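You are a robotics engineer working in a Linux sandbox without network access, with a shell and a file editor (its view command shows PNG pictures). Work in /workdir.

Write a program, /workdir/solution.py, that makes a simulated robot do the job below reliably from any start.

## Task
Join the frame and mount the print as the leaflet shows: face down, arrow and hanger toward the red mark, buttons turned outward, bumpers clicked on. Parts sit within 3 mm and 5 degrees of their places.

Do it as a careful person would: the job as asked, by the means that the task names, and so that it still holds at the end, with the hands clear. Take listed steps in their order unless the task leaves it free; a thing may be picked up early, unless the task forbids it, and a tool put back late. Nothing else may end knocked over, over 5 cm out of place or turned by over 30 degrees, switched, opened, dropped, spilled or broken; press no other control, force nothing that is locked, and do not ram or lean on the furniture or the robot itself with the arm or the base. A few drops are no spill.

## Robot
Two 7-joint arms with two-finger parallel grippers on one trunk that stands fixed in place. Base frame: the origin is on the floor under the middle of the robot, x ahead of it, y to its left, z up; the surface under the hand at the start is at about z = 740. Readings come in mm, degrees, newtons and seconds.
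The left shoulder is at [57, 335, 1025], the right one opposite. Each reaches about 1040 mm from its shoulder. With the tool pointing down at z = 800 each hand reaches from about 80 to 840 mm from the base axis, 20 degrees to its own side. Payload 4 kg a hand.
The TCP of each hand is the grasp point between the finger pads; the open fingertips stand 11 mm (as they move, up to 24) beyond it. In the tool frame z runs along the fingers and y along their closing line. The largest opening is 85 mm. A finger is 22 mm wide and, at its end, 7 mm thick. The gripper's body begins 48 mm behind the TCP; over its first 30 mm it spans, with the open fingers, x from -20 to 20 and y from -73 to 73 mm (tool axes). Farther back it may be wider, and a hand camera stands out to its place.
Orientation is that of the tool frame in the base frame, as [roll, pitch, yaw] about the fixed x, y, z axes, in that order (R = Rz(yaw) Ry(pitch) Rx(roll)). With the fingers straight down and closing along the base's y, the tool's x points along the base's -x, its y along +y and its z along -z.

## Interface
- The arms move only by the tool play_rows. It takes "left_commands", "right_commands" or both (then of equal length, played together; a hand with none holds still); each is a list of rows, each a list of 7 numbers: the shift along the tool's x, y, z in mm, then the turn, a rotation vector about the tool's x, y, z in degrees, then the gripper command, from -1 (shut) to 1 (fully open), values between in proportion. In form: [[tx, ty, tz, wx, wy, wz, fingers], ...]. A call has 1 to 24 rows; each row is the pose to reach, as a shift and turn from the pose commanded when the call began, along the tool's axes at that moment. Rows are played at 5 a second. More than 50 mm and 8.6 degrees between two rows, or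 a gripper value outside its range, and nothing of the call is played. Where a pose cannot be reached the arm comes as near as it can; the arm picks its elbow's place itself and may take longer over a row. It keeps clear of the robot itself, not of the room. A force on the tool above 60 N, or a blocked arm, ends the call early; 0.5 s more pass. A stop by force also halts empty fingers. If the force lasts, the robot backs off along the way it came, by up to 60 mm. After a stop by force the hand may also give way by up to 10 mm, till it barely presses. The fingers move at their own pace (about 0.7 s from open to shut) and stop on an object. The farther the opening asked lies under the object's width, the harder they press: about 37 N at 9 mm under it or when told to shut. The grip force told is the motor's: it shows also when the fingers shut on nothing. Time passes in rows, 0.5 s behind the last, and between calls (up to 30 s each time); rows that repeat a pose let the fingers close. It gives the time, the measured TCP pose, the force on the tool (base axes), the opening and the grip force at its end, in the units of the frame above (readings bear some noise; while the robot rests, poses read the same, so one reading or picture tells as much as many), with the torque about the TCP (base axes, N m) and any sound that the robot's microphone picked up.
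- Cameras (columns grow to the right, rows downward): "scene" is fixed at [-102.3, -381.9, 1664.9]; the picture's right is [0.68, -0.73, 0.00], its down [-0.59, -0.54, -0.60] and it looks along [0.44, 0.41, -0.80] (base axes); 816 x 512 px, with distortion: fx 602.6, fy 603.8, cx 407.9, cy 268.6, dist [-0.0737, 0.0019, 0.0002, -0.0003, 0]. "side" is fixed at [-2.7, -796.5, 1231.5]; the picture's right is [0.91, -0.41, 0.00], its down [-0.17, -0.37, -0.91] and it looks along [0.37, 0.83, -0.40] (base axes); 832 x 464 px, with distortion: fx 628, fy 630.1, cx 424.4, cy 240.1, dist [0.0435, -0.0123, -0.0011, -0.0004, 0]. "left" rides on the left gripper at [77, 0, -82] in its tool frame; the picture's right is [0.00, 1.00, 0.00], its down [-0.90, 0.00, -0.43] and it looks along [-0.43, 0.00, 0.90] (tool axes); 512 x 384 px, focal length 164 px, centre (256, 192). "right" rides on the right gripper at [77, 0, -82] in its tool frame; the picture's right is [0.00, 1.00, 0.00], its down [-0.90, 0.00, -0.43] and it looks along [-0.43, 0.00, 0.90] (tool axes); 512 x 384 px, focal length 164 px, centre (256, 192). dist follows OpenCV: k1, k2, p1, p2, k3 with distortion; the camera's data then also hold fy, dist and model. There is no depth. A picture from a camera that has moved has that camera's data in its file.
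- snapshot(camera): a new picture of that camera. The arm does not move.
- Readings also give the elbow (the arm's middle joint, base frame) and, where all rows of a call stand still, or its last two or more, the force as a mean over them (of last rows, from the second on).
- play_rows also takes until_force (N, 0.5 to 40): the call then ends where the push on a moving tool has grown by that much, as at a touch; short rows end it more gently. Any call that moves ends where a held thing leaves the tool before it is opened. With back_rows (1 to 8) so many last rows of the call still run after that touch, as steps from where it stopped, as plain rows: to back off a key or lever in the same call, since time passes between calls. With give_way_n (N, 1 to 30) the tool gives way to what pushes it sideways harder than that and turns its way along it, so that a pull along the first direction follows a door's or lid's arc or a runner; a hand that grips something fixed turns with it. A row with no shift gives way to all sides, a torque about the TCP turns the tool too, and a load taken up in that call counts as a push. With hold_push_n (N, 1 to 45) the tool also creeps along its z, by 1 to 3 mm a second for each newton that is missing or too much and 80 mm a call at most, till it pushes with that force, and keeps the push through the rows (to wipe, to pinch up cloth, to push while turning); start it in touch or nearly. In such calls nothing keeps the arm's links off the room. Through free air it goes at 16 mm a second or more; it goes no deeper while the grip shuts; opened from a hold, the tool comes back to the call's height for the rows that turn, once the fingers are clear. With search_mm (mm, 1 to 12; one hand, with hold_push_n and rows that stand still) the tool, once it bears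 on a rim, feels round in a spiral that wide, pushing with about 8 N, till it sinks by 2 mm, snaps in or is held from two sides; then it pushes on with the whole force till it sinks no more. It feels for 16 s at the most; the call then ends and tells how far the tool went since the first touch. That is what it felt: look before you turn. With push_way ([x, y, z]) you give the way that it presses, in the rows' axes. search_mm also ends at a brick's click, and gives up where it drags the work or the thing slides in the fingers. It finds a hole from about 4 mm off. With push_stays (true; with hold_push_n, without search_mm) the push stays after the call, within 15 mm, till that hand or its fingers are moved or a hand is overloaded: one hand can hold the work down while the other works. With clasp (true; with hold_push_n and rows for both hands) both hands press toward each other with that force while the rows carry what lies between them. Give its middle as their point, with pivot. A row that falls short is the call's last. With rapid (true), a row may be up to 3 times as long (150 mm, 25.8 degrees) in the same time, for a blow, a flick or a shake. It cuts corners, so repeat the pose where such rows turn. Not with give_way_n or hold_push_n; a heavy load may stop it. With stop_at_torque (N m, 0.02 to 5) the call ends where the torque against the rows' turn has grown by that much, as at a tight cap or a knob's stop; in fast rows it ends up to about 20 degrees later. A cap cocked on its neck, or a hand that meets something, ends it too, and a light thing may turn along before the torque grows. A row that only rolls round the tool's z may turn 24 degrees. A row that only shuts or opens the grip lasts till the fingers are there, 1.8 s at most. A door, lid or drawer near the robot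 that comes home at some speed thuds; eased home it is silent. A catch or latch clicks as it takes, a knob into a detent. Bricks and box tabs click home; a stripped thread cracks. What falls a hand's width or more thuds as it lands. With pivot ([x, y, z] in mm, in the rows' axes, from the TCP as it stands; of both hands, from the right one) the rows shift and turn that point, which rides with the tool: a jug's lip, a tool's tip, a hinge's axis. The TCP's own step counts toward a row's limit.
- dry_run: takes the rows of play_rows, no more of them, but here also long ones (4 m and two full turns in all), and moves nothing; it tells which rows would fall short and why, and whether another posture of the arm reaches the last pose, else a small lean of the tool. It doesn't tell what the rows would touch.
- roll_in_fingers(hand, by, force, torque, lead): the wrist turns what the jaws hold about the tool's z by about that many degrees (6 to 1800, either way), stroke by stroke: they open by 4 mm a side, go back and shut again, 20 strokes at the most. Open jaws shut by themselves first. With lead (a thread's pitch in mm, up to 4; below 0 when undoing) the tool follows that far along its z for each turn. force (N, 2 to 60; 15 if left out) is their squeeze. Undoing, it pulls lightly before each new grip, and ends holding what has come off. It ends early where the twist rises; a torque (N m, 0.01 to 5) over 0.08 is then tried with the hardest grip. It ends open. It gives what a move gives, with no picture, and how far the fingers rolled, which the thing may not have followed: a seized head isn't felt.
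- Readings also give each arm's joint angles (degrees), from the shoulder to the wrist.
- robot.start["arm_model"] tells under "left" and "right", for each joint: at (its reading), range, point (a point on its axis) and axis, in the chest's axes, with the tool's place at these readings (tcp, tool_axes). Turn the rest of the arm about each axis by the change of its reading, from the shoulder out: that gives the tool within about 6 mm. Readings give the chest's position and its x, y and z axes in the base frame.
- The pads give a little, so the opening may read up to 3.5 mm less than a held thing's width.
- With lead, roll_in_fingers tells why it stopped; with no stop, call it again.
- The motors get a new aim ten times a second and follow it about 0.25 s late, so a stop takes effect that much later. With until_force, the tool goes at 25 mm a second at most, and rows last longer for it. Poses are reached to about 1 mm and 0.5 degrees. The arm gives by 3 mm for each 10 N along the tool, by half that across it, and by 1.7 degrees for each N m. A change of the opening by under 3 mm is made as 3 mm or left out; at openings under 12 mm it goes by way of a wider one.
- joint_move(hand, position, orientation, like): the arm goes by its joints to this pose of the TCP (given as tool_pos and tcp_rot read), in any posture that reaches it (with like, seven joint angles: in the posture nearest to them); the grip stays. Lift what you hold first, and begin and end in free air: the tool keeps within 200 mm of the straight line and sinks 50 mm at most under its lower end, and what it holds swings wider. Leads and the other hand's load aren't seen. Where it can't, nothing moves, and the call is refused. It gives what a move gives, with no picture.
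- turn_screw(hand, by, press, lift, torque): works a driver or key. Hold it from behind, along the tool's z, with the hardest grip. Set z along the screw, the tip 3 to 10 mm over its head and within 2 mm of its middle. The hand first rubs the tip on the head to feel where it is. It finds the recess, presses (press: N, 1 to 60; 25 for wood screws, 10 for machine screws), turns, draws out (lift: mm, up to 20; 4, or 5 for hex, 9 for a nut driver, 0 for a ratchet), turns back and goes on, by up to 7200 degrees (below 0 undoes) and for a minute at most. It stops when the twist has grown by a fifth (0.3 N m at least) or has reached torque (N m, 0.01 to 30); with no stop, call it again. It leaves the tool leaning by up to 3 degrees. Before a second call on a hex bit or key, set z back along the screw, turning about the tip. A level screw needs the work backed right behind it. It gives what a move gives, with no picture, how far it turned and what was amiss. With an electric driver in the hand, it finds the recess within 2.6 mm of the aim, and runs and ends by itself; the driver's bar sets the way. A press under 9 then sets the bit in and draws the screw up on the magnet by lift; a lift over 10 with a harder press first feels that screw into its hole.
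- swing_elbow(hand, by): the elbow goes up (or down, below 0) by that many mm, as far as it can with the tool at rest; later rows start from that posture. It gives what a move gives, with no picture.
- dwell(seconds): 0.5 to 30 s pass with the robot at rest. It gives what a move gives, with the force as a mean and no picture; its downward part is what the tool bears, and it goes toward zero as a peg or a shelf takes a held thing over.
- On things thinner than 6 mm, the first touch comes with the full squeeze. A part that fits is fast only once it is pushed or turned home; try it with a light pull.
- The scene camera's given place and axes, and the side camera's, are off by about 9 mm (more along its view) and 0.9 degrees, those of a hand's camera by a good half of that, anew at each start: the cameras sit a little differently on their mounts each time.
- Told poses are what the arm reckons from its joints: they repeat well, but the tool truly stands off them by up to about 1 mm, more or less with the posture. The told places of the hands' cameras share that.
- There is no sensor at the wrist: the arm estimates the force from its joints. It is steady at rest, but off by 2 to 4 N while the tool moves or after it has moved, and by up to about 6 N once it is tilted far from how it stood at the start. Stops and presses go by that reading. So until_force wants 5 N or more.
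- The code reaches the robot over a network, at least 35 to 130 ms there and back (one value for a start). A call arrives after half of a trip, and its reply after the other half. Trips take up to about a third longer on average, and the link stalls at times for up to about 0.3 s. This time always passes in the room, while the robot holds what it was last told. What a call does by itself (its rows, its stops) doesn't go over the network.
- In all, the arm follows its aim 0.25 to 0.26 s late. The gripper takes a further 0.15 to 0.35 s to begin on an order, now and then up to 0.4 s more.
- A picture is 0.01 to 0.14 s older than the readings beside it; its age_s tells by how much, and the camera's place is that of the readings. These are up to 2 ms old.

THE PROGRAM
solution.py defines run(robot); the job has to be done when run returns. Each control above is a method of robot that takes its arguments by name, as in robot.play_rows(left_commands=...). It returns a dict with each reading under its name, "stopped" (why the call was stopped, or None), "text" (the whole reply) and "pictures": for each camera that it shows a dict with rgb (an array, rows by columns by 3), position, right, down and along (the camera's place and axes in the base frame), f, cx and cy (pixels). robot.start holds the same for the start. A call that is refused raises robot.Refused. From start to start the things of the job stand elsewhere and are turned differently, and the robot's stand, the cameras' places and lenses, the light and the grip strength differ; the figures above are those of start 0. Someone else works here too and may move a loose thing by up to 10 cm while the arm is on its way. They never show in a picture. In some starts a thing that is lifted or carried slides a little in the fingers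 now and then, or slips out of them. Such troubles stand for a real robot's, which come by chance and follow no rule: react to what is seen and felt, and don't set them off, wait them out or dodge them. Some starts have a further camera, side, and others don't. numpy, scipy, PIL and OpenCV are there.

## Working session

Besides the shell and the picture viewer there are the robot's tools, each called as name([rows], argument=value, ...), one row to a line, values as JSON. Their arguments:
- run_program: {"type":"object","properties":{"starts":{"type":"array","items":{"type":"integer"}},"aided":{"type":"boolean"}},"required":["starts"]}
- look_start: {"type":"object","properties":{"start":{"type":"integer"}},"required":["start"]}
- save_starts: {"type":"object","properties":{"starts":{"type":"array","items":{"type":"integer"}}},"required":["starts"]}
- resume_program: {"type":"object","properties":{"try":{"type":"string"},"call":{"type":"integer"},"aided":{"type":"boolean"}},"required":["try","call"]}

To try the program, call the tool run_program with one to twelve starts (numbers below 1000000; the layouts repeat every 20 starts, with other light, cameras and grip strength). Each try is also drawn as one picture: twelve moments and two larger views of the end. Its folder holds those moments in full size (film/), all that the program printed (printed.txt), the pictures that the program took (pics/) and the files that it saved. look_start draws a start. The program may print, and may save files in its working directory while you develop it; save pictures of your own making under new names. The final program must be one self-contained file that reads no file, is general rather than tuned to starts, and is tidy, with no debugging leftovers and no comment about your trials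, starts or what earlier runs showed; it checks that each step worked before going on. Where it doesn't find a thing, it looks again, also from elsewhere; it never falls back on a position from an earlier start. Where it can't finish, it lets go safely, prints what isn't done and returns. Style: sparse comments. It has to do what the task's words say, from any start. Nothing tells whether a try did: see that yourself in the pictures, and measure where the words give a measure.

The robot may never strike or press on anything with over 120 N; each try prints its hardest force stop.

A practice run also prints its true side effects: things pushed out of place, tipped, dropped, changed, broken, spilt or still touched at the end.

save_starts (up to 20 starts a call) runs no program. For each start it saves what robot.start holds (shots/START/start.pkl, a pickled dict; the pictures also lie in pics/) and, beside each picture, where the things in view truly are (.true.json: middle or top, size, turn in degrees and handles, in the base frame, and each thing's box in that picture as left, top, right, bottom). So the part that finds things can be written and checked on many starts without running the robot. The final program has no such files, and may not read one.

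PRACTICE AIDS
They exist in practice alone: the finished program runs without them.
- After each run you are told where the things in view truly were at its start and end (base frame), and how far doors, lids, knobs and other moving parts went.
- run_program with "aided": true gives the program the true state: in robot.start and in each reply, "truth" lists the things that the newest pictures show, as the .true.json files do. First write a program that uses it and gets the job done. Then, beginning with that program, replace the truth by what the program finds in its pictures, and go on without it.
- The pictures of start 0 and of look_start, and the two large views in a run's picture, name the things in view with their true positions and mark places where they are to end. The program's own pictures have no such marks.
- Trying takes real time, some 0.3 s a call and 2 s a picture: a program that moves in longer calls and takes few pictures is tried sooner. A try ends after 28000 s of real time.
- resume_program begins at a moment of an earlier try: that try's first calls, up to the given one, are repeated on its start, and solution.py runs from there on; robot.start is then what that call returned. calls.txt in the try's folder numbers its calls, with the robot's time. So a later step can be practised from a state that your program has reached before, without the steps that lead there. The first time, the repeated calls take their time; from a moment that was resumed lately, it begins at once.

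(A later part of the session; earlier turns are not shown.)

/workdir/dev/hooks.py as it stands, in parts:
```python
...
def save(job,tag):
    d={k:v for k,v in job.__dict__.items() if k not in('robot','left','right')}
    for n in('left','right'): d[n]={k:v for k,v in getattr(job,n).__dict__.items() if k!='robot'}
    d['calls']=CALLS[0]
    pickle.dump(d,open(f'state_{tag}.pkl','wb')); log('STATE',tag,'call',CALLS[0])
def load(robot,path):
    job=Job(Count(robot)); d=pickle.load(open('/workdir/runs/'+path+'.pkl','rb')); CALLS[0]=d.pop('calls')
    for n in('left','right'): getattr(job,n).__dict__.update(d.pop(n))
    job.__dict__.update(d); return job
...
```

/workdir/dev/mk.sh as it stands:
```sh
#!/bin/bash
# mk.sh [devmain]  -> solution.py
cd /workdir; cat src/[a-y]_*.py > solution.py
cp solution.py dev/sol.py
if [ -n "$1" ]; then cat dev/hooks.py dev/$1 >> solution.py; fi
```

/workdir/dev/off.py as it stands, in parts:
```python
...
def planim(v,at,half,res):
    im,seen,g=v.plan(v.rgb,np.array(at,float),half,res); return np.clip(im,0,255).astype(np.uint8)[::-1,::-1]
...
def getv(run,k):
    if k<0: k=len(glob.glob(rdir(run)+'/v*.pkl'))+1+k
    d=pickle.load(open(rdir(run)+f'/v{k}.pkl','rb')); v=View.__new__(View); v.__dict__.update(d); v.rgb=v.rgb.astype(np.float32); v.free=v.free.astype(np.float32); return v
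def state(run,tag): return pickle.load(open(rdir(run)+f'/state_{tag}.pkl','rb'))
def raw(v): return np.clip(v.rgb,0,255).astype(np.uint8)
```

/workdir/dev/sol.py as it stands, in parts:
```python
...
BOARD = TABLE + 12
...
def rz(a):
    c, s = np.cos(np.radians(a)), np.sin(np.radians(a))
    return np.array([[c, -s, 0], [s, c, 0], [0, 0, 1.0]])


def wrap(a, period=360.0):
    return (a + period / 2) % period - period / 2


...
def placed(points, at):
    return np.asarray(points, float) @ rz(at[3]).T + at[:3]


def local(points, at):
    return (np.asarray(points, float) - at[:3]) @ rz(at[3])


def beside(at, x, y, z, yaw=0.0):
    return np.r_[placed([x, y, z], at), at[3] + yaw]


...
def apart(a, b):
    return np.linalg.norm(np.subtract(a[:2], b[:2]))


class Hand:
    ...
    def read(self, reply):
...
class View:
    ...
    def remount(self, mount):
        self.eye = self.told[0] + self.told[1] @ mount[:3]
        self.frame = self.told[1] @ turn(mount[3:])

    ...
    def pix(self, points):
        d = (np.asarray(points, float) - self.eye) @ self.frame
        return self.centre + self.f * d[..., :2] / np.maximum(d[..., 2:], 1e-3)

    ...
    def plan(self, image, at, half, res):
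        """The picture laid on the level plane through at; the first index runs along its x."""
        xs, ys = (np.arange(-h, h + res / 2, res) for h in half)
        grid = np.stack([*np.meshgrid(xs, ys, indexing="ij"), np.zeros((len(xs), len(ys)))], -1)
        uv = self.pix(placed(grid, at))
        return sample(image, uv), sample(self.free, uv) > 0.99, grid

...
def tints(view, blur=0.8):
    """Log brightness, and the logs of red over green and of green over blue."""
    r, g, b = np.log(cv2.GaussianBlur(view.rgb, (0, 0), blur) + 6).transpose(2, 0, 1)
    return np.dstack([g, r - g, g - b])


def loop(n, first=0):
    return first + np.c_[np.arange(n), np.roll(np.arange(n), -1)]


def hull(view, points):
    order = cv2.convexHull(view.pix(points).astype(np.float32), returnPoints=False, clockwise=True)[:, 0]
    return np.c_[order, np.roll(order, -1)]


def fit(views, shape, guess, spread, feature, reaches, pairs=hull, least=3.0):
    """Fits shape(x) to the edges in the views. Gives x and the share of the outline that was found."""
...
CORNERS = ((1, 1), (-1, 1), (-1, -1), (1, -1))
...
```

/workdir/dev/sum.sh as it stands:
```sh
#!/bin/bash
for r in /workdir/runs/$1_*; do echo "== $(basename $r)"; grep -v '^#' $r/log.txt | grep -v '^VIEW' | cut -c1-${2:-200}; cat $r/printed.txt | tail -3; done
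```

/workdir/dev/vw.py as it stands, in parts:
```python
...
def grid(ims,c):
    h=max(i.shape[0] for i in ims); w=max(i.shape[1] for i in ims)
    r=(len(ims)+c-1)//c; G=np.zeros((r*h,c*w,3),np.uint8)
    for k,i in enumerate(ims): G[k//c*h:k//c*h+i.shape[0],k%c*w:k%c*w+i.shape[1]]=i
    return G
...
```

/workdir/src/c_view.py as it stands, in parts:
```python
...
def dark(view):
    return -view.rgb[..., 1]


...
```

run_program(starts=[1,3,4])

```text
start 1: the program ran to its end; ended at 215 s after 155 calls; force stops 0; side effects: none; picture: runs/015_start1/film.png
truly, at the start (base frame, mm): long moulding middle [597.0, -293.0, 761.0], turned -65.0 degrees; long moulding middle [394.0, -272.0, 761.0], turned 92.0 degrees; short moulding middle [485.0, -250.0, 761.0], turned -90.0 degrees; short moulding middle [314.0, -296.0, 761.0], turned -107.0 degrees; butterfly key middle [314.0, 74.0, 758.0], turned 99.0 degrees; butterfly key middle [337.0, 119.0, 758.0], turned 178.0 degrees; butterfly key middle [354.0, -105.0, 758.0], turned 15.0 degrees; butterfly key middle [302.0, -46.0, 758.0], turned 15.0 degrees; acrylic sheet middle [302.0, 345.0, 817.0], turned -90.0 degrees; large window mount middle [388.0, 345.0, 817.0], turned -90.0 degrees; river print middle [473.0, 345.0, 817.0], turned 90.0 degrees; buttoned back middle [557.0, 345.0, 817.0], turned -90.0 degrees; wall bumper middle [333.0, 18.0, 757.0], turned 72.0 degrees; wall bumper middle [431.0, -107.0, 757.0], turned 49.0 degrees; upper right frame button middle [554.0, 303.0, 871.0], turned to -0.0 degrees (shut 90.0, open 0.0); right frame button middle [555.0, 266.0, 815.0], turned to 0.0 degrees (shut 90.0, open 0.0)
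truly, at the end (base frame, mm): long moulding middle [390.0, 50.0, 771.0], turned -90.0 degrees; long moulding middle [544.0, 51.0, 771.0], turned 90.0 degrees; short moulding middle [467.0, 152.0, 771.0], turned -180.0 degrees; short moulding middle [468.0, -51.0, 771.0], turned 0.0 degrees; butterfly key middle [314.0, 74.0, 758.0], turned 99.0 degrees; butterfly key middle [337.0, 119.0, 758.0], turned 178.0 degrees; butterfly key middle [354.0, -105.0, 758.0], turned 15.0 degrees; butterfly key middle [302.0, -46.0, 758.0], turned 15.0 degrees; acrylic sheet middle [302.0, 345.0, 817.0], turned -90.0 degrees; large window mount middle [388.0, 345.0, 817.0], turned -90.0 degrees; river print middle [473.0, 345.0, 817.0], turned 90.0 degrees; buttoned back middle [557.0, 345.0, 817.0], turned -90.0 degrees; wall bumper middle [333.0, 18.0, 757.0], turned 72.0 degrees; wall bumper middle [431.0, -107.0, 757.0], turned 49.0 degrees; right frame button middle [555.0, 266.0, 815.0], turned to 0.0 degrees (shut 90.0, open 0.0); upper right frame button middle [553.0, 303.0, 871.0], turned to -0.0 degrees (shut 90.0, open 0.0)
truly, parts that move: upper right frame button turns from 90 (shut) to 0 (open) degrees: -0 at the start, -0 to -0 on the way, -0 at the end; right frame button turns from 90 (shut) to 0 (open) degrees: 0 at the start, 0 to 0 on the way, 0 at the end; upper left frame button turns from 90 (shut) to 0 (open) degrees: -0 at the start, -0 to -0 on the way, -0 at the end

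start 3: the program ran to its end; ended at 238 s after 159 calls; force stops 0; side effects: none; picture: runs/015_start3/film.png
truly, at the start (base frame, mm): long moulding middle [527.0, -221.0, 761.0], turned 90.0 degrees; long moulding middle [355.0, -150.0, 761.0], turned -90.0 degrees; short moulding middle [435.0, -150.0, 761.0], turned -90.0 degrees; short moulding middle [275.0, -150.0, 761.0], turned -90.0 degrees; butterfly key middle [275.0, 230.0, 758.0], turned -87.0 degrees; butterfly key middle [280.0, 308.0, 758.0], turned -43.0 degrees; butterfly key middle [289.0, 93.0, 758.0], turned -70.0 degrees; butterfly key middle [283.0, 55.0, 758.0], turned -152.0 degrees; acrylic sheet middle [252.0, 445.0, 817.0], turned -90.0 degrees; large window mount middle [338.0, 445.0, 817.0], turned -90.0 degrees; river print middle [423.0, 445.0, 817.0], turned 90.0 degrees; buttoned back middle [507.0, 445.0, 817.0], turned -90.0 degrees; wall bumper middle [281.0, -5.0, 757.0], turned 167.0 degrees; wall bumper middle [275.0, 140.0, 757.0], turned -17.0 degrees; upper right frame button middle [504.0, 403.0, 871.0], turned to -0.0 degrees (shut 90.0, open 0.0); upper left frame button middle [504.0, 483.0, 871.0], turned to -0.0 degrees (shut 90.0, open 0.0)
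truly, at the end (base frame, mm): long moulding middle [340.0, 150.0, 771.0], turned -90.0 degrees; long moulding middle [494.0, 151.0, 771.0], turned 90.0 degrees; short moulding middle [417.0, 49.0, 771.0], turned 0.0 degrees; short moulding middle [417.0, 252.0, 771.0], turned -180.0 degrees; butterfly key middle [275.0, 230.0, 758.0], turned -87.0 degrees; butterfly key middle [280.0, 308.0, 758.0], turned -43.0 degrees; butterfly key middle [289.0, 93.0, 758.0], turned -70.0 degrees; butterfly key middle [283.0, 55.0, 758.0], turned -152.0 degrees; acrylic sheet middle [252.0, 445.0, 817.0], turned -90.0 degrees; large window mount middle [338.0, 445.0, 817.0], turned -90.0 degrees; river print middle [423.0, 445.0, 817.0], turned 90.0 degrees; buttoned back middle [507.0, 445.0, 817.0], turned -90.0 degrees; wall bumper middle [281.0, -5.0, 757.0], turned 167.0 degrees; wall bumper middle [275.0, 140.0, 757.0], turned -17.0 degrees; right frame button middle [505.0, 366.0, 815.0], turned to 0.0 degrees (shut 90.0, open 0.0); upper right frame button middle [503.0, 403.0, 871.0], turned to -0.0 degrees (shut 90.0, open 0.0)
truly, parts that move: upper right frame button turns from 90 (shut) to 0 (open) degrees: -0 at the start, -0 to -0 on the way, -0 at the end; upper left frame button turns from 90 (shut) to 0 (open) degrees: -0 at the start, -0 to -0 on the way, -0 at the end; right frame button turns from 90 (shut) to 0 (open) degrees: 0 at the start, 0 to 0 on the way, 0 at the end

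start 4: the program ran to its end; ended at 219 s after 150 calls; force stops 0; side effects: none; picture: runs/015_start4/film.png
truly, at the start (base frame, mm): long moulding middle [515.0, -150.0, 761.0], turned -90.0 degrees; long moulding middle [354.0, -198.0, 761.0], turned -88.0 degrees; short moulding middle [435.0, -150.0, 761.0], turned -90.0 degrees; short moulding middle [281.0, -196.0, 761.0], turned 80.0 degrees; butterfly key middle [267.0, 301.0, 758.0], turned 160.0 degrees; butterfly key middle [286.0, 214.0, 758.0], turned 17.0 degrees; butterfly key middle [283.0, 163.0, 758.0], turned -140.0 degrees; butterfly key middle [284.0, 90.0, 758.0], turned 97.0 degrees; acrylic sheet middle [252.0, 445.0, 817.0], turned -90.0 degrees; large window mount middle [338.0, 445.0, 817.0], turned -90.0 degrees; river print middle [423.0, 445.0, 817.0], turned 90.0 degrees; buttoned back middle [507.0, 445.0, 817.0], turned -90.0 degrees; wall bumper middle [306.0, 310.0, 757.0], turned 31.0 degrees; wall bumper middle [252.0, 125.0, 757.0], turned -90.0 degrees; upper left frame button middle [504.0, 483.0, 871.0], turned to -0.0 degrees (shut 90.0, open 0.0); upper right frame button middle [504.0, 403.0, 871.0], turned to -0.0 degrees (shut 90.0, open 0.0)
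truly, at the end (base frame, mm): long moulding middle [340.0, 151.0, 771.0], turned -90.0 degrees; long moulding middle [495.0, 151.0, 771.0], turned 90.0 degrees; short moulding middle [417.0, 252.0, 771.0], turned -180.0 degrees; short moulding middle [418.0, 50.0, 771.0], turned 0.0 degrees; butterfly key middle [267.0, 301.0, 758.0], turned 160.0 degrees; butterfly key middle [286.0, 214.0, 758.0], turned 17.0 degrees; butterfly key middle [283.0, 163.0, 758.0], turned -140.0 degrees; butterfly key middle [284.0, 90.0, 758.0], turned 97.0 degrees; acrylic sheet middle [252.0, 445.0, 817.0], turned -90.0 degrees; large window mount middle [338.0, 445.0, 817.0], turned -90.0 degrees; river print middle [423.0, 445.0, 817.0], turned 90.0 degrees; buttoned back middle [507.0, 445.0, 817.0], turned -90.0 degrees; wall bumper middle [306.0, 310.0, 757.0], turned 31.0 degrees; wall bumper middle [252.0, 125.0, 757.0], turned -90.0 degrees; right frame button middle [505.0, 366.0, 815.0], turned to 0.0 degrees (shut 90.0, open 0.0); upper right frame button middle [503.0, 403.0, 871.0], turned to -0.0 degrees (shut 90.0, open 0.0)
truly, parts that move: upper left frame button turns from 90 (shut) to 0 (open) degrees: -0 at the start, -0 to -0 on the way, -0 at the end; upper right frame button turns from 90 (shut) to 0 (open) degrees: -0 at the start, -0 to -0 on the way, -0 at the end; right frame button turns from 90 (shut) to 0 (open) degrees: 0 at the start, 0 to 0 on the way, 0 at the end
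```

```bash
cd /workdir && dev/sum.sh 015
```

```text
== 015_start1
[467.05 49.55 770. 0.02] [ 3.58 5.71 -10.04 -0.27 0.05 0.39] [0. 0. 0.3] 0.03521481
STATE survey call 22
held [ 0.19 0.39 -11.8 179.85] [ 0.52 0.16 -12.33 180.01 -0.89] 0.9319371727748691
probe -0.2999999999999545
held [ -0.05 0.1 -11.1 0.25] [ -0.65 -0.21 -11.22 0.09 0.86] 0.9278350515463918
probe 0.0
held [ 0.47 0.38 -11.8 0.06] [ 0.99 -0.51 -12.01 -0.07 0.11] 0.9918032786885246
short down [0.49 0.54 0.3 ]
probe -0.10000000000002274
held [ -0.2 -0.08 -11.3 0.35] [ -0.36 -0.48 -11.56 0.2 0.57] 0.9841269841269841
short down [-0.05 1.17 0.1 ]
probe -0.2999999999999545
STATE mould call 132
== 015_start3
[416.74 150.15 770. -0.02] [-1.77 1.93 -2.33 -0.74 0.3 0.21] [0. 0. 0.4] 0.021775335
STATE survey call 22
held [ 0.13 -0.06 -11.3 179.88] [ 0.54 0.14 -10.41 180.09 -0.49] 0.9320388349514563
probe 0.0
held [ 0.19 -0.02 -11.7 -179.77] [ 0.33 0.29 -11.1 -179.73 -0.42] 0.9368932038834952
probe -0.10000000000002274
held [ 0.03 0.46 -11.6 -0.06] [ -0.11 -0.13 -10.83 -0.07 -0.41] 0.9787234042553191
short down [0.07 1.32 0.3 ]
probe -0.20000000000004547
held [ -0.1 -0.3 -12.2 -0.07] [ -0.14 -0.17 -11.19 -0.01 -0.27] 0.9645390070921985
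short down [ 0.46 1.18 -0.2 ]
probe -0.20000000000004547
STATE mould call 136
== 015_start4
[417.41 150.96 770. 0.05] [ 4.72 1.71 7.76 -0.3 0.19 -0.57] [0. 0. 0.2] 0.027910544
STATE survey call 22
held [ 0.09 0.14 -11.5 179.88] [ -0.62 0.25 -10.46 179.93 0.39] 0.919431279620853
probe 0.10000000000002274
held [ -0.32 0.11 -11.4 0.16] [ 0.95 -0.06 -11.12 -0.07 0.72] 0.9099099099099099
probe 0.10000000000002274
held [ 0.48 0.82 -11.8 -0.04] [ 1.17 0.13 -11.04 0.03 0.06] 0.9885714285714285
short down [0.19 2.29 0.2 ]
probe -0.09999999999990905
held [ -0.14 0.47 -11.7 179.98] [ 0.67 0.36 -11.11 179.95 0.61] 0.9272727272727272
short down [0.73 0.68 0.1 ]
probe -0.09999999999990905
STATE mould call 127
```

```bash
cd /workdir/dev && python3 -c "
from off import *
vw.save('a',vw.grid([raw(getv((15,1),k)) for k in (-7,-5,-4)]+[raw(getv((15,4),k)) for k in (-6,-5,-3)],3))"
```

```text
(no output)
```

View /workdir/view/a.png

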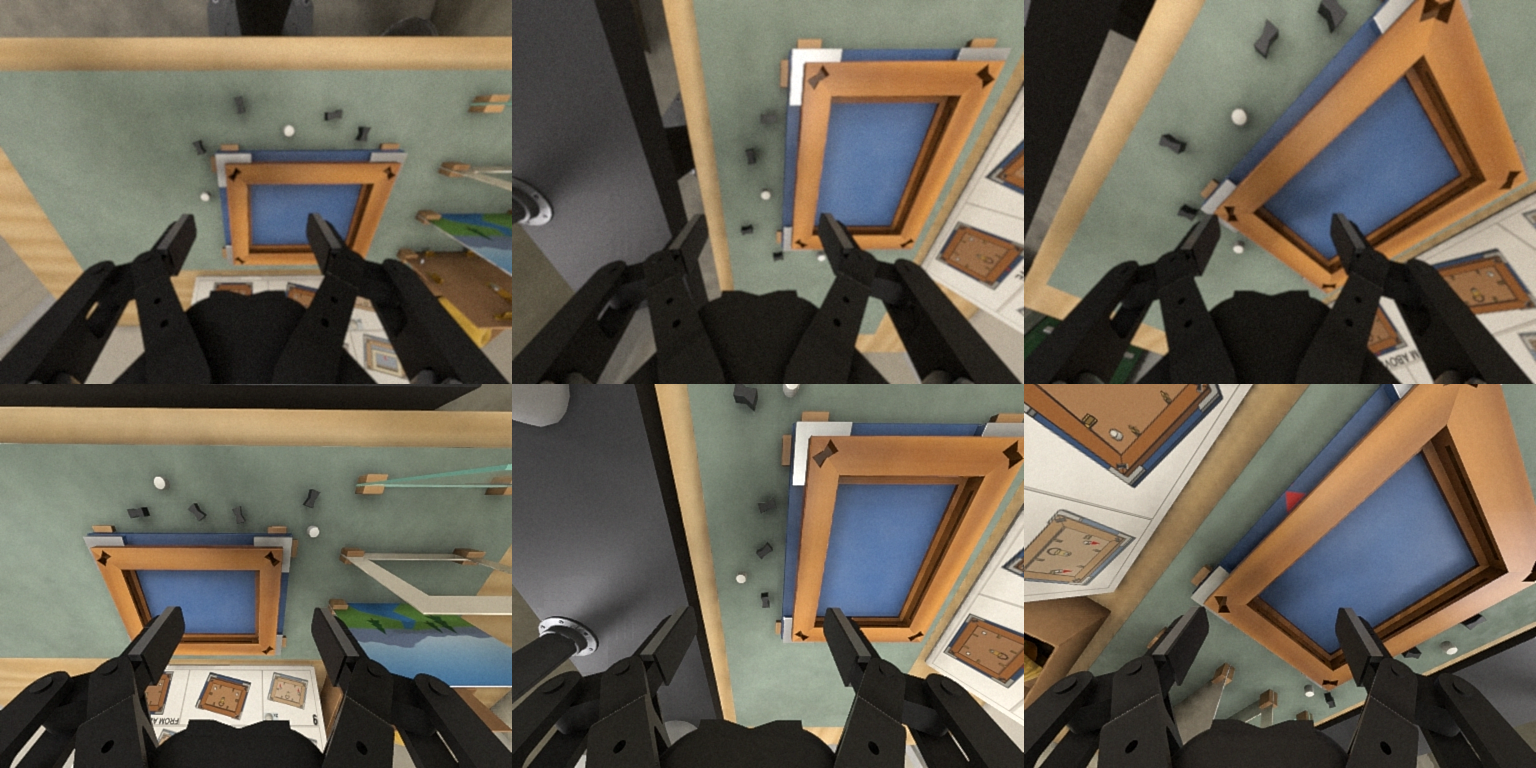

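```bash
cd /workdir && cat > src/d2_small.py <<'EOF'
def bowtie(length, end, neck):
    return np.array([[length, end, 0], [0, neck, 0], [-length, end, 0], [-length, -end, 0], [0, -neck, 0], [length, -end, 0]]) / 2


SOCKET = bowtie(18.6, 11.5, 7.2)
KEY = np.r_[bowtie(18, 11, 6.8) + [0, 0, 6.5], bowtie(18, 11, 6.8) - [0, 0, 6.5]]
WINGS = np.array([[0, 1, 4, 5, 6, 7, 10, 11], [1, 2, 3, 4, 7, 8, 9, 10]])
RING = 7 * np.array([rz(a)[:, 0] for a in range(0, 360, 36)])
BUMPER = np.r_[RING + [0, 0, 5.5], RING - [0, 0, 5.5]]


def wings(view, points):
    """The outline of a key: what each wing shows beyond the other."""
    uv = view.pix(points).astype(np.float32)
    return np.array([link for own, other in (WINGS, WINGS[::-1]) for link in own[hull(view, points[own])]
                     if cv2.pointPolygonTest(cv2.convexHull(uv[other]), tuple(map(float, uv[link].mean(0))), True) < -0.2])
EOF
mv src/d2_small.py src/d_small.py; bash dev/mk.sh; cd dev; cat > t2.py <<'EOF'
from off import *
ims=[]
for run in (15,1),(15,3),(15,4):
    st=state(run,'mould'); jig=st['jig']; vs=[getv(run,k) for k in range(-8,0)]
    for i,j in CORNERS:
        g=beside(jig,81.1*i,106.1*j,11,-45*i*j)
        near=sorted(vs,key=lambda v:np.linalg.norm(v.eye-g[:3]))[:3]
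        x,sh=fit(near,lambda x:placed(bowtie(*x[4:]),x),np.r_[g,18.6,11.5,7.2],[2,2,0,2,1,1,1],lambda v:-v.rgb[...,0],(3,2,2),loop(6))
        print(run,i,j,local(x[:3],jig),wrap(x[3]-g[3]).round(1),x[4:],round(sh,2))
        ims.append(vw.up(planim(near[0],g,(20,20),0.2),1))
vw.save('a',vw.grid(ims,6))
EOF
python3 t2.py
```

```text
(15, 1) 1 1 [ 81.09 106.36  11.  ] 1.7 [18.15 11.42  6.21] 1.0
(15, 1) -1 1 [-81.1  106.17  11.  ] -1.9 [18.3  11.29  6.53] 0.96
(15, 1) -1 -1 [ -80.52 -105.75   11.  ] 1.7 [18.27 10.74  5.99] 0.93
(15, 1) 1 -1 [  81.49 -106.4    11.  ] -0.1 [18.34 11.34  6.34] 0.86
(15, 3) 1 1 [ 80.7  106.39  11.  ] 2.0 [18.4  11.58  6.61] 1.0
(15, 3) -1 1 [-81.59 105.91  11.  ] -1.3 [18.43 11.41  6.35] 0.85
(15, 3) -1 -1 [ -80.7  -105.63   11.  ] 1.4 [18.17 11.19  6.31] 1.0
(15, 3) 1 -1 [  81.28 -105.51   11.  ] -2.1 [18.47 11.67  6.74] 0.96
(15, 4) 1 1 [ 81.29 106.78  11.  ] 1.5 [18.48 11.61  6.52] 1.0
(15, 4) -1 1 [-81.02 106.35  11.  ] -2.0 [18.58 11.57  6.7 ] 0.97
(15, 4) -1 -1 [ -80.51 -105.36   11.  ] 1.9 [18.21 11.17  6.47] 1.0
(15, 4) 1 -1 [  82.01 -105.01   11.  ] -0.5 [18.23 11.24  6.77] 1.0
```

View /workdir/view/a.png

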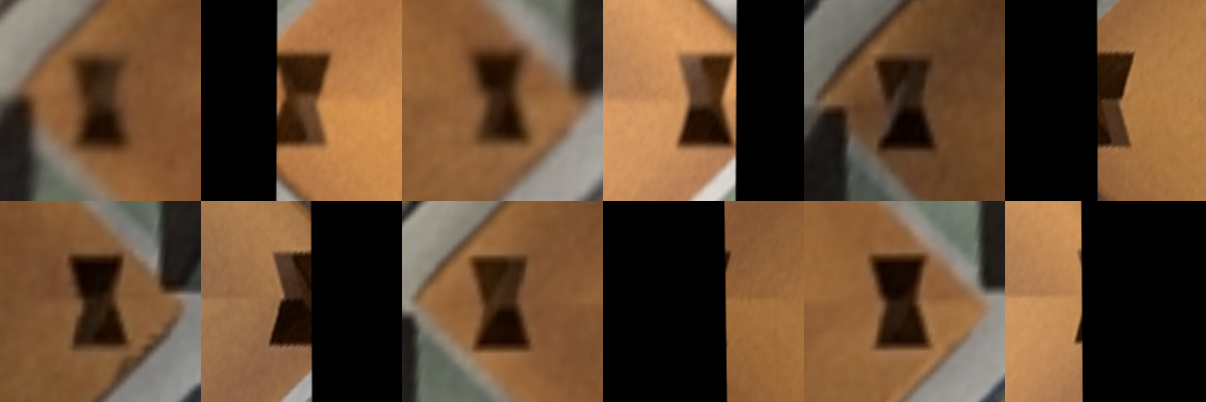

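```bash
cd /workdir && sed -i 's/SOCKET = bowtie(18.6, 11.5, 7.2)/SOCKET = bowtie(18.4, 11.5, 6.5)/; s/bowtie(18, 11, 6.8)/bowtie(18, 11, 6)/g' src/d_small.py && bash dev/mk.sh && cd dev && cat > t3.py <<'EOF'
from off import *
ims=[]
for run,k in ((15,1),-7),((15,3),-6),((15,4),-6),((13,2),2),((13,0),3):
    st=state(run,'survey'); jig=st['jig']; v=getv(run,k); v.remount(st['right']['mount'])
    at=np.r_[placed([-100,0,0],jig)[:2],BOARD+6,0]
    t,seen,g=v.plan(tints(v),at,(110,220),1)
    gr=t[...,2]-t[...,1]
    a=planim(v,at,(110,220),1)
    f=lambda x,lo,hi:np.dstack([np.clip((x[::-1,::-1]-lo)/(hi-lo)*255,0,255).astype(np.uint8)]*3)
    ims+= [a,f(gr,-.3,.5),f(t[...,0],3,5.5)]
vw.save('a',vw.grid(ims,3))
EOF
python3 t3.py
```

```text
(no output)
```

View /workdir/view/a.png

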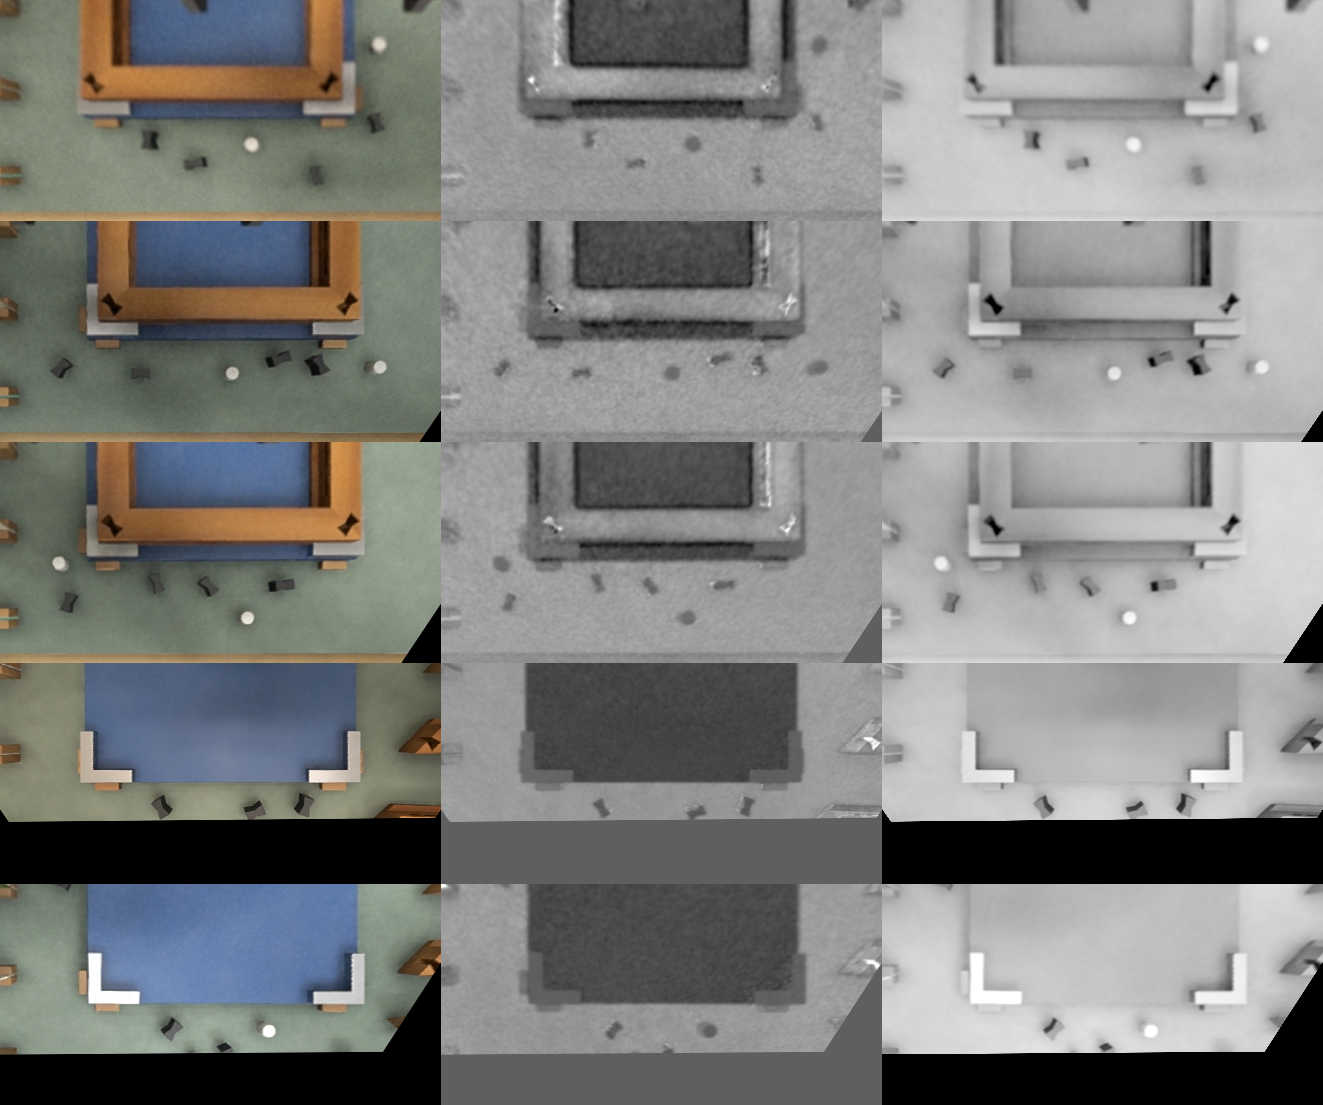

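```bash
cd /workdir && python3 - <<'EOF'
s=open('src/c_view.py').read()
s=s.replace("    return -view.rgb[..., 1]\n","    return -view.rgb.max(2)\n")
open('src/c_view.py','w').write(s)
EOF
cat >> src/d_small.py <<'EOF'


def specks(view, z, light):
    """Middles of small colourless spots that are lighter, or darker, than what lies round them."""
    at = np.r_[view.eye[:2], z, 0]
    rgb, seen, grid = view.plan(cv2.GaussianBlur(view.rgb, (0, 0), 0.7), at, (230, 230), 1)
    around = cv2.medianBlur(rgb.astype(np.uint8), 45).astype(np.float32) + 1
    colour, ground = rgb - rgb.mean(2, keepdims=True), around - around.mean(2, keepdims=True)
    left = (colour * ground).sum(2) / ((ground ** 2).sum(2) + 4)
    if light:
        spot = (rgb.min(2) > 1.35 * around.min(2) + 10) & (rgb.min(2) > 0.72 * rgb.max(2))
    else:
        shade = rgb.max(2) / around.max(2)
        spot = (shade < 0.93) & (shade + 0.45 * left < 1.03) & (left < 0.6)
    spot = cv2.morphologyEx((spot & seen).astype(np.uint8), cv2.MORPH_OPEN, np.ones((4, 4)))
    count, labels, stats, _ = cv2.connectedComponentsWithStats(spot)
    border = ndimage.binary_dilation(~seen, iterations=2)
    return [at[:3] + grid[labels == k].mean(0) for k in range(1, count)
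            if 70 < stats[k, 4] < 750 and stats[k, 2:4].max() < 42 and not border[labels == k].any()]


def fit_key(views, guess, yaws):
    return max((fit(views, lambda x: placed(KEY, x), np.r_[guess[:3], yaw], [3, 3, 0, 15], dark, (4, 2.5, 2), wings, 2.0)
                for yaw in yaws), key=lambda t: t[1])


def fit_bumper(views, guess):
    return fit(views, lambda x: placed(BUMPER, x), np.r_[guess[:3], 0], [3, 3, 0, 0], pale, (4, 2.5, 2))
EOF
bash dev/mk.sh; cd dev; cat >> off.py <<'EOF'
import json
def truth(s):
    out={}
    for f in glob.glob(f'/workdir/shots/{s%20}/pics/*.true.json'):
        d=json.load(open(f)); d=d if isinstance(d,list) else [x for v in d.values() if isinstance(v,list) for x in v]
        for t in d: out[(t['name'],tuple(t.get('centre',t.get('top',[]))))]=t
    return list(out.values())
EOF
cat > t3.py <<'EOF'
from off import *
for run,ks in ((15,1),(-7,-6,-5,-4)),((15,3),(-7,-6,-5,-4)),((15,4),(-7,-6,-5,-4)),((13,2),(2,3,4)),((13,0),(3,4,5)):
    st=state(run,'survey'); jig=st['jig']; T=truth(run[1])
    for k in ks:
        v=getv(run,k); v.remount(st['right']['mount']); o=[]
        for light,name in (0,'key'),(1,'bumper'):
            for p in specks(v,BOARD+6.5-light,light):
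                x,sh=fit_bumper([v],p) if light else fit_key([v],p,range(0,180,30))
                t=min([t for t in T if name in t['name']],key=lambda t:apart(t['centre'],x))
                d=apart(t['centre'],x)
                o.append(f"{name[0]} d{d:.1f} a{0 if light else wrap(x[3]-t['yaw'],180):.0f} s{sh:.2f}" if d<10 else f"[{name[0]} {local(x[:3],jig)[:2].round()} s{sh:.2f}]")
        print(run,k,' | '.join(o))
EOF
python3 t3.py
```

```text
(15, 1) -7 [k [-237. -117.] s0.60] | [k [-236.  -25.] s0.45] | [k [-237.  101.] s0.38] | k d0.3 a-3 s0.95 | k d0.1 a-1 s1.00 | k d0.3 a-2 s1.00 | k d0.5 a1 s1.00 | [k [-99.  91.] s0.47] | [k [-106. -130.] s0.50] | [k [-98. 129.] s0.60] | [k [ -71. -108.] s0.64] | [k [-45. -85.] s0.71] | [k [ -32. -128.] s0.57] | [k [  20. -127.] s0.50] | [k [ 62. -83.] s0.58] | b d0.5 a0 s0.58 | [b [-97. 104.] s0.50] | [b [ -62. -127.] s0.00] | b d3.9 a0 s0.17
(15, 1) -6 [k [-235.    6.] s0.43] | [k [-234.  213.] s0.41] | [k [-235.  102.] s0.40] | k d0.9 a-1 s0.96 | k d0.5 a-1 s0.84 | k d3.3 a42 s0.65 | [k [-99. -83.] s0.68] | [k [-106.   97.] s0.64] | [k [ -98. -122.] s0.62] | [k [-99.  78.] s0.71] | [k [-91. -14.] s0.64] | [k [-49.  82.] s0.86] | [k [-44. -99.] s0.53] | [k [ -34. -147.] s0.59] | [k [  3. 243.] s0.50] | b d0.1 a0 s0.58 | [b [-59. 129.] s0.00]
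(15, 1) -5 [k [-239.    8.] s0.44] | [k [-235.   78.] s0.54] | k d1.4 a-6 s0.88 | k d0.7 a2 s0.94 | k d0.4 a3 s0.55 | k d1.6 a-13 s0.86 | [k [-100.  -84.] s0.67] | [k [-76. 109.] s0.86] | [k [-52.  83.] s0.61] | [k [91. 87.] s0.48] | [b [-249.  -11.] s0.33] | [b [-249.   66.] s0.46] | b d2.9 a0 s0.17 | [b [ -97. -110.] s0.08] | [b [ 81. 130.] s0.36]
(15, 1) -4 k d1.3 a2 s0.94 | k d0.4 a1 s1.00 | k d5.8 a19 s0.45 | [k [-94.  82.] s0.40] | [k [-93.  22.] s0.53] | [k [ -75. -126.] s0.69] | [k [-52. -91.] s0.68] | [k [-52. 100.] s0.35] | [k [ -32. -145.] s0.52] | [k [ 86. 101.] s0.34] | [k [116. 128.] s0.37] | [b [-236.  -59.] s0.26] | b d0.6 a0 s0.53 | b d0.9 a0 s0.25
(15, 3) -7 k d0.8 a-2 s1.00 | k d0.1 a-2 s0.89 | k d0.4 a0 s0.76 | [k [-94. -75.] s0.57] | [k [ -72. -109.] s0.86] | [k [-48. -81.] s0.71] | [k [-44. 107.] s0.50] | [k [ -40. -128.] s0.75] | [k [  28. -127.] s0.58] | [k [  62. -131.] s0.62] | [k [ 60. -81.] s0.69] | b d3.8 a0 s0.42 | b d1.1 a0 s0.50 | [b [-96. 104.] s0.50] | [b [ -60. -128.] s0.17]
(15, 3) -6 k d0.2 a-1 s1.00 | k d0.4 a-1 s1.00 | k d0.4 a-3 s1.00 | k d0.3 a-0 s1.00 | [k [-107.   94.] s0.64] | [k [-99.  78.] s0.71] | [k [-107.  123.] s0.47] | [k [-73. 109.] s0.77] | [k [-64. 273.] s0.44] | [k [-50.  83.] s0.71] | [k [-44. -99.] s0.50] | [k [-38. 128.] s0.87] | b d0.8 a0 s0.50 | [b [ -96. -104.] s0.58] | [b [-59. 130.] s0.08]
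(15, 3) -5 [k [-303.  151.] s0.26] | [k [-236.   62.] s0.38] | [k [-237.   83.] s0.29] | [k [-237.  131.] s0.30] | k d0.3 a-1 s0.83 | k d0.4 a-6 s1.00 | k d0.2 a-1 s1.00 | k d0.2 a-0 s1.00 | [k [ -99. -127.] s0.71] | [k [-99. -83.] s0.75] | [k [-94.  75.] s0.57] | [k [-75. 109.] s0.77] | [k [-46.  81.] s0.54] | [k [-48. 127.] s0.44] | [k [90. 90.] s0.41] | b d0.9 a0 s0.42 | [b [ -96. -107.] s0.08] | [b [ 82. 131.] s0.36]
(15, 3) -4 k d0.3 a-0 s1.00 | [k [-121.  -50.] s0.52] | [k [-97. -82.] s0.56] | [k [-94.  80.] s0.46] | [k [ -74. -125.] s0.62] | [k [-51. -91.] s0.65] | [k [-52. 105.] s0.38] | [k [ 93. 104.] s0.40] | b d0.5 a0 s0.50 | b d1.4 a0 s0.56
(15, 4) -7 k d1.6 a3 s1.00 | k d1.4 a0 s1.00 | k d1.5 a-0 s1.00 | k d1.3 a-0 s0.80 | [k [ -71. -109.] s0.73] | [k [-49. -81.] s0.71] | [k [  55. -128.] s0.86] | b d3.1 a0 s0.42 | [b [-96. 104.] s0.58] | [b [ -62. -128.] s0.25]
(15, 4) -6 k d1.2 a1 s1.00 | k d0.8 a-0 s1.00 | k d0.7 a-1 s0.90 | k d1.0 a-0 s0.94 | [k [-92.  75.] s0.67] | [k [-74. 108.] s0.81] | [k [ -72. -126.] s0.64] | [k [-67. 275.] s0.55] | [k [-45.  87.] s0.75] | [k [ -44. -100.] s0.55] | [k [-44. -82.] s0.50] | b d1.9 a0 s0.46 | b d5.2 a0 s0.50 | [b [ -95. -105.] s0.50] | [b [-69. 235.] s0.42] | [b [-61. 128.] s0.25] | [b [-49. 266.] s0.17]
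(15, 4) -5 k d1.4 a1 s1.00 | k d0.9 a-1 s1.00 | k d0.9 a1 s0.91 | k d0.9 a-1 s1.00 | [k [-99. -83.] s0.75] | [k [ -99. -120.] s0.62] | [k [-75. 110.] s0.76] | [k [-51.  84.] s0.60] | [k [-42. 130.] s0.51] | [k [86. 88.] s0.39] | [k [ 82. -97.] s0.50] | b d2.0 a0 s0.33 | [b [ -98. -107.] s0.25] | [b [ 88. 133.] s0.17]
(15, 4) -4 [k [-225.  -65.] s0.16] | k d1.2 a-1 s0.98 | k d5.5 a-38 s0.48 | [k [-102.  -82.] s0.64] | [k [-97. -21.] s0.52] | [k [ -75. -127.] s0.56] | [k [-51. -92.] s0.60] | [k [-53. 102.] s0.38] | [k [ 89. 105.] s0.38] | [k [89. 14.] s0.44] | b d1.6 a0 s0.43
(13, 2) 2 k d1.1 a0 s1.00 | k d0.8 a1 s1.00 | k d1.5 a-15 s0.56 | [k [ -92. -119.] s0.38] | [k [-92. 124.] s0.45] | [k [ -85. -220.] s0.45] | [b [-102.   98.] s0.41]
(13, 2) 3 k d2.0 a-27 s0.75 | k d0.8 a-1 s1.00 | k d0.9 a1 s0.93 | k d0.9 a1 s1.00 | [k [-112.  -80.] s0.50] | [k [-86. 115.] s0.61] | [k [ 90. 241.] s0.67] | [k [ 94. 110.] s0.77] | [b [-103. -104.] s0.47] | [b [106.  94.] s0.00] | [b [167. 204.] s0.00]
(13, 2) 4 [k [-141. -160.] s0.67] | k d1.2 a1 s1.00 | k d1.4 a-1 s1.00 | k d1.2 a1 s0.96 | [k [ -91. -109.] s0.56] | [k [  25. -224.] s0.75] | [k [  40. -288.] s0.64] | [k [  95. -110.] s0.46] | [b [106. -90.] s0.00]
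(13, 0) 3 k d7.7 a20 s0.67 | k d6.5 a-8 s0.59 | [k [-110.  -26.] s0.39] | k d1.2 a-1 s1.00 | [k [ 50. 137.] s0.92] | [k [ 84. 239.] s0.67] | [k [ 95. 323.] s0.57] | [k [ 93. 111.] s0.57] | b d1.3 a0 s0.42 | [b [-103. -104.] s0.41] | [b [106. -99.] s0.25] | [b [105.  88.] s0.08]
(13, 0) 4 k d0.5 a-3 s1.00 | [k [-121. -192.] s0.54] | [k [ -85. -339.] s0.39] | [k [ -41. -350.] s0.50] | [k [  25. -225.] s0.71] | b d1.4 a0 s0.60 | [b [  82. -124.] s0.00] | [b [107. -90.] s0.00] | [b [ 168. -202.] s0.00]
(13, 0) 5 k d0.3 a-1 s1.00 | [k [-161.   25.] s0.44] | k d7.3 a87 s0.59 | [k [-120.  -38.] s0.56] | [k [112.  30.] s0.32] | [k [196. 127.] s0.37] | b d3.3 a0 s0.22 | b d1.4 a0 s0.25 | [b [-105.   92.] s0.33] | [b [109. 100.] s0.22] | [b [169.   9.] s0.31]
```

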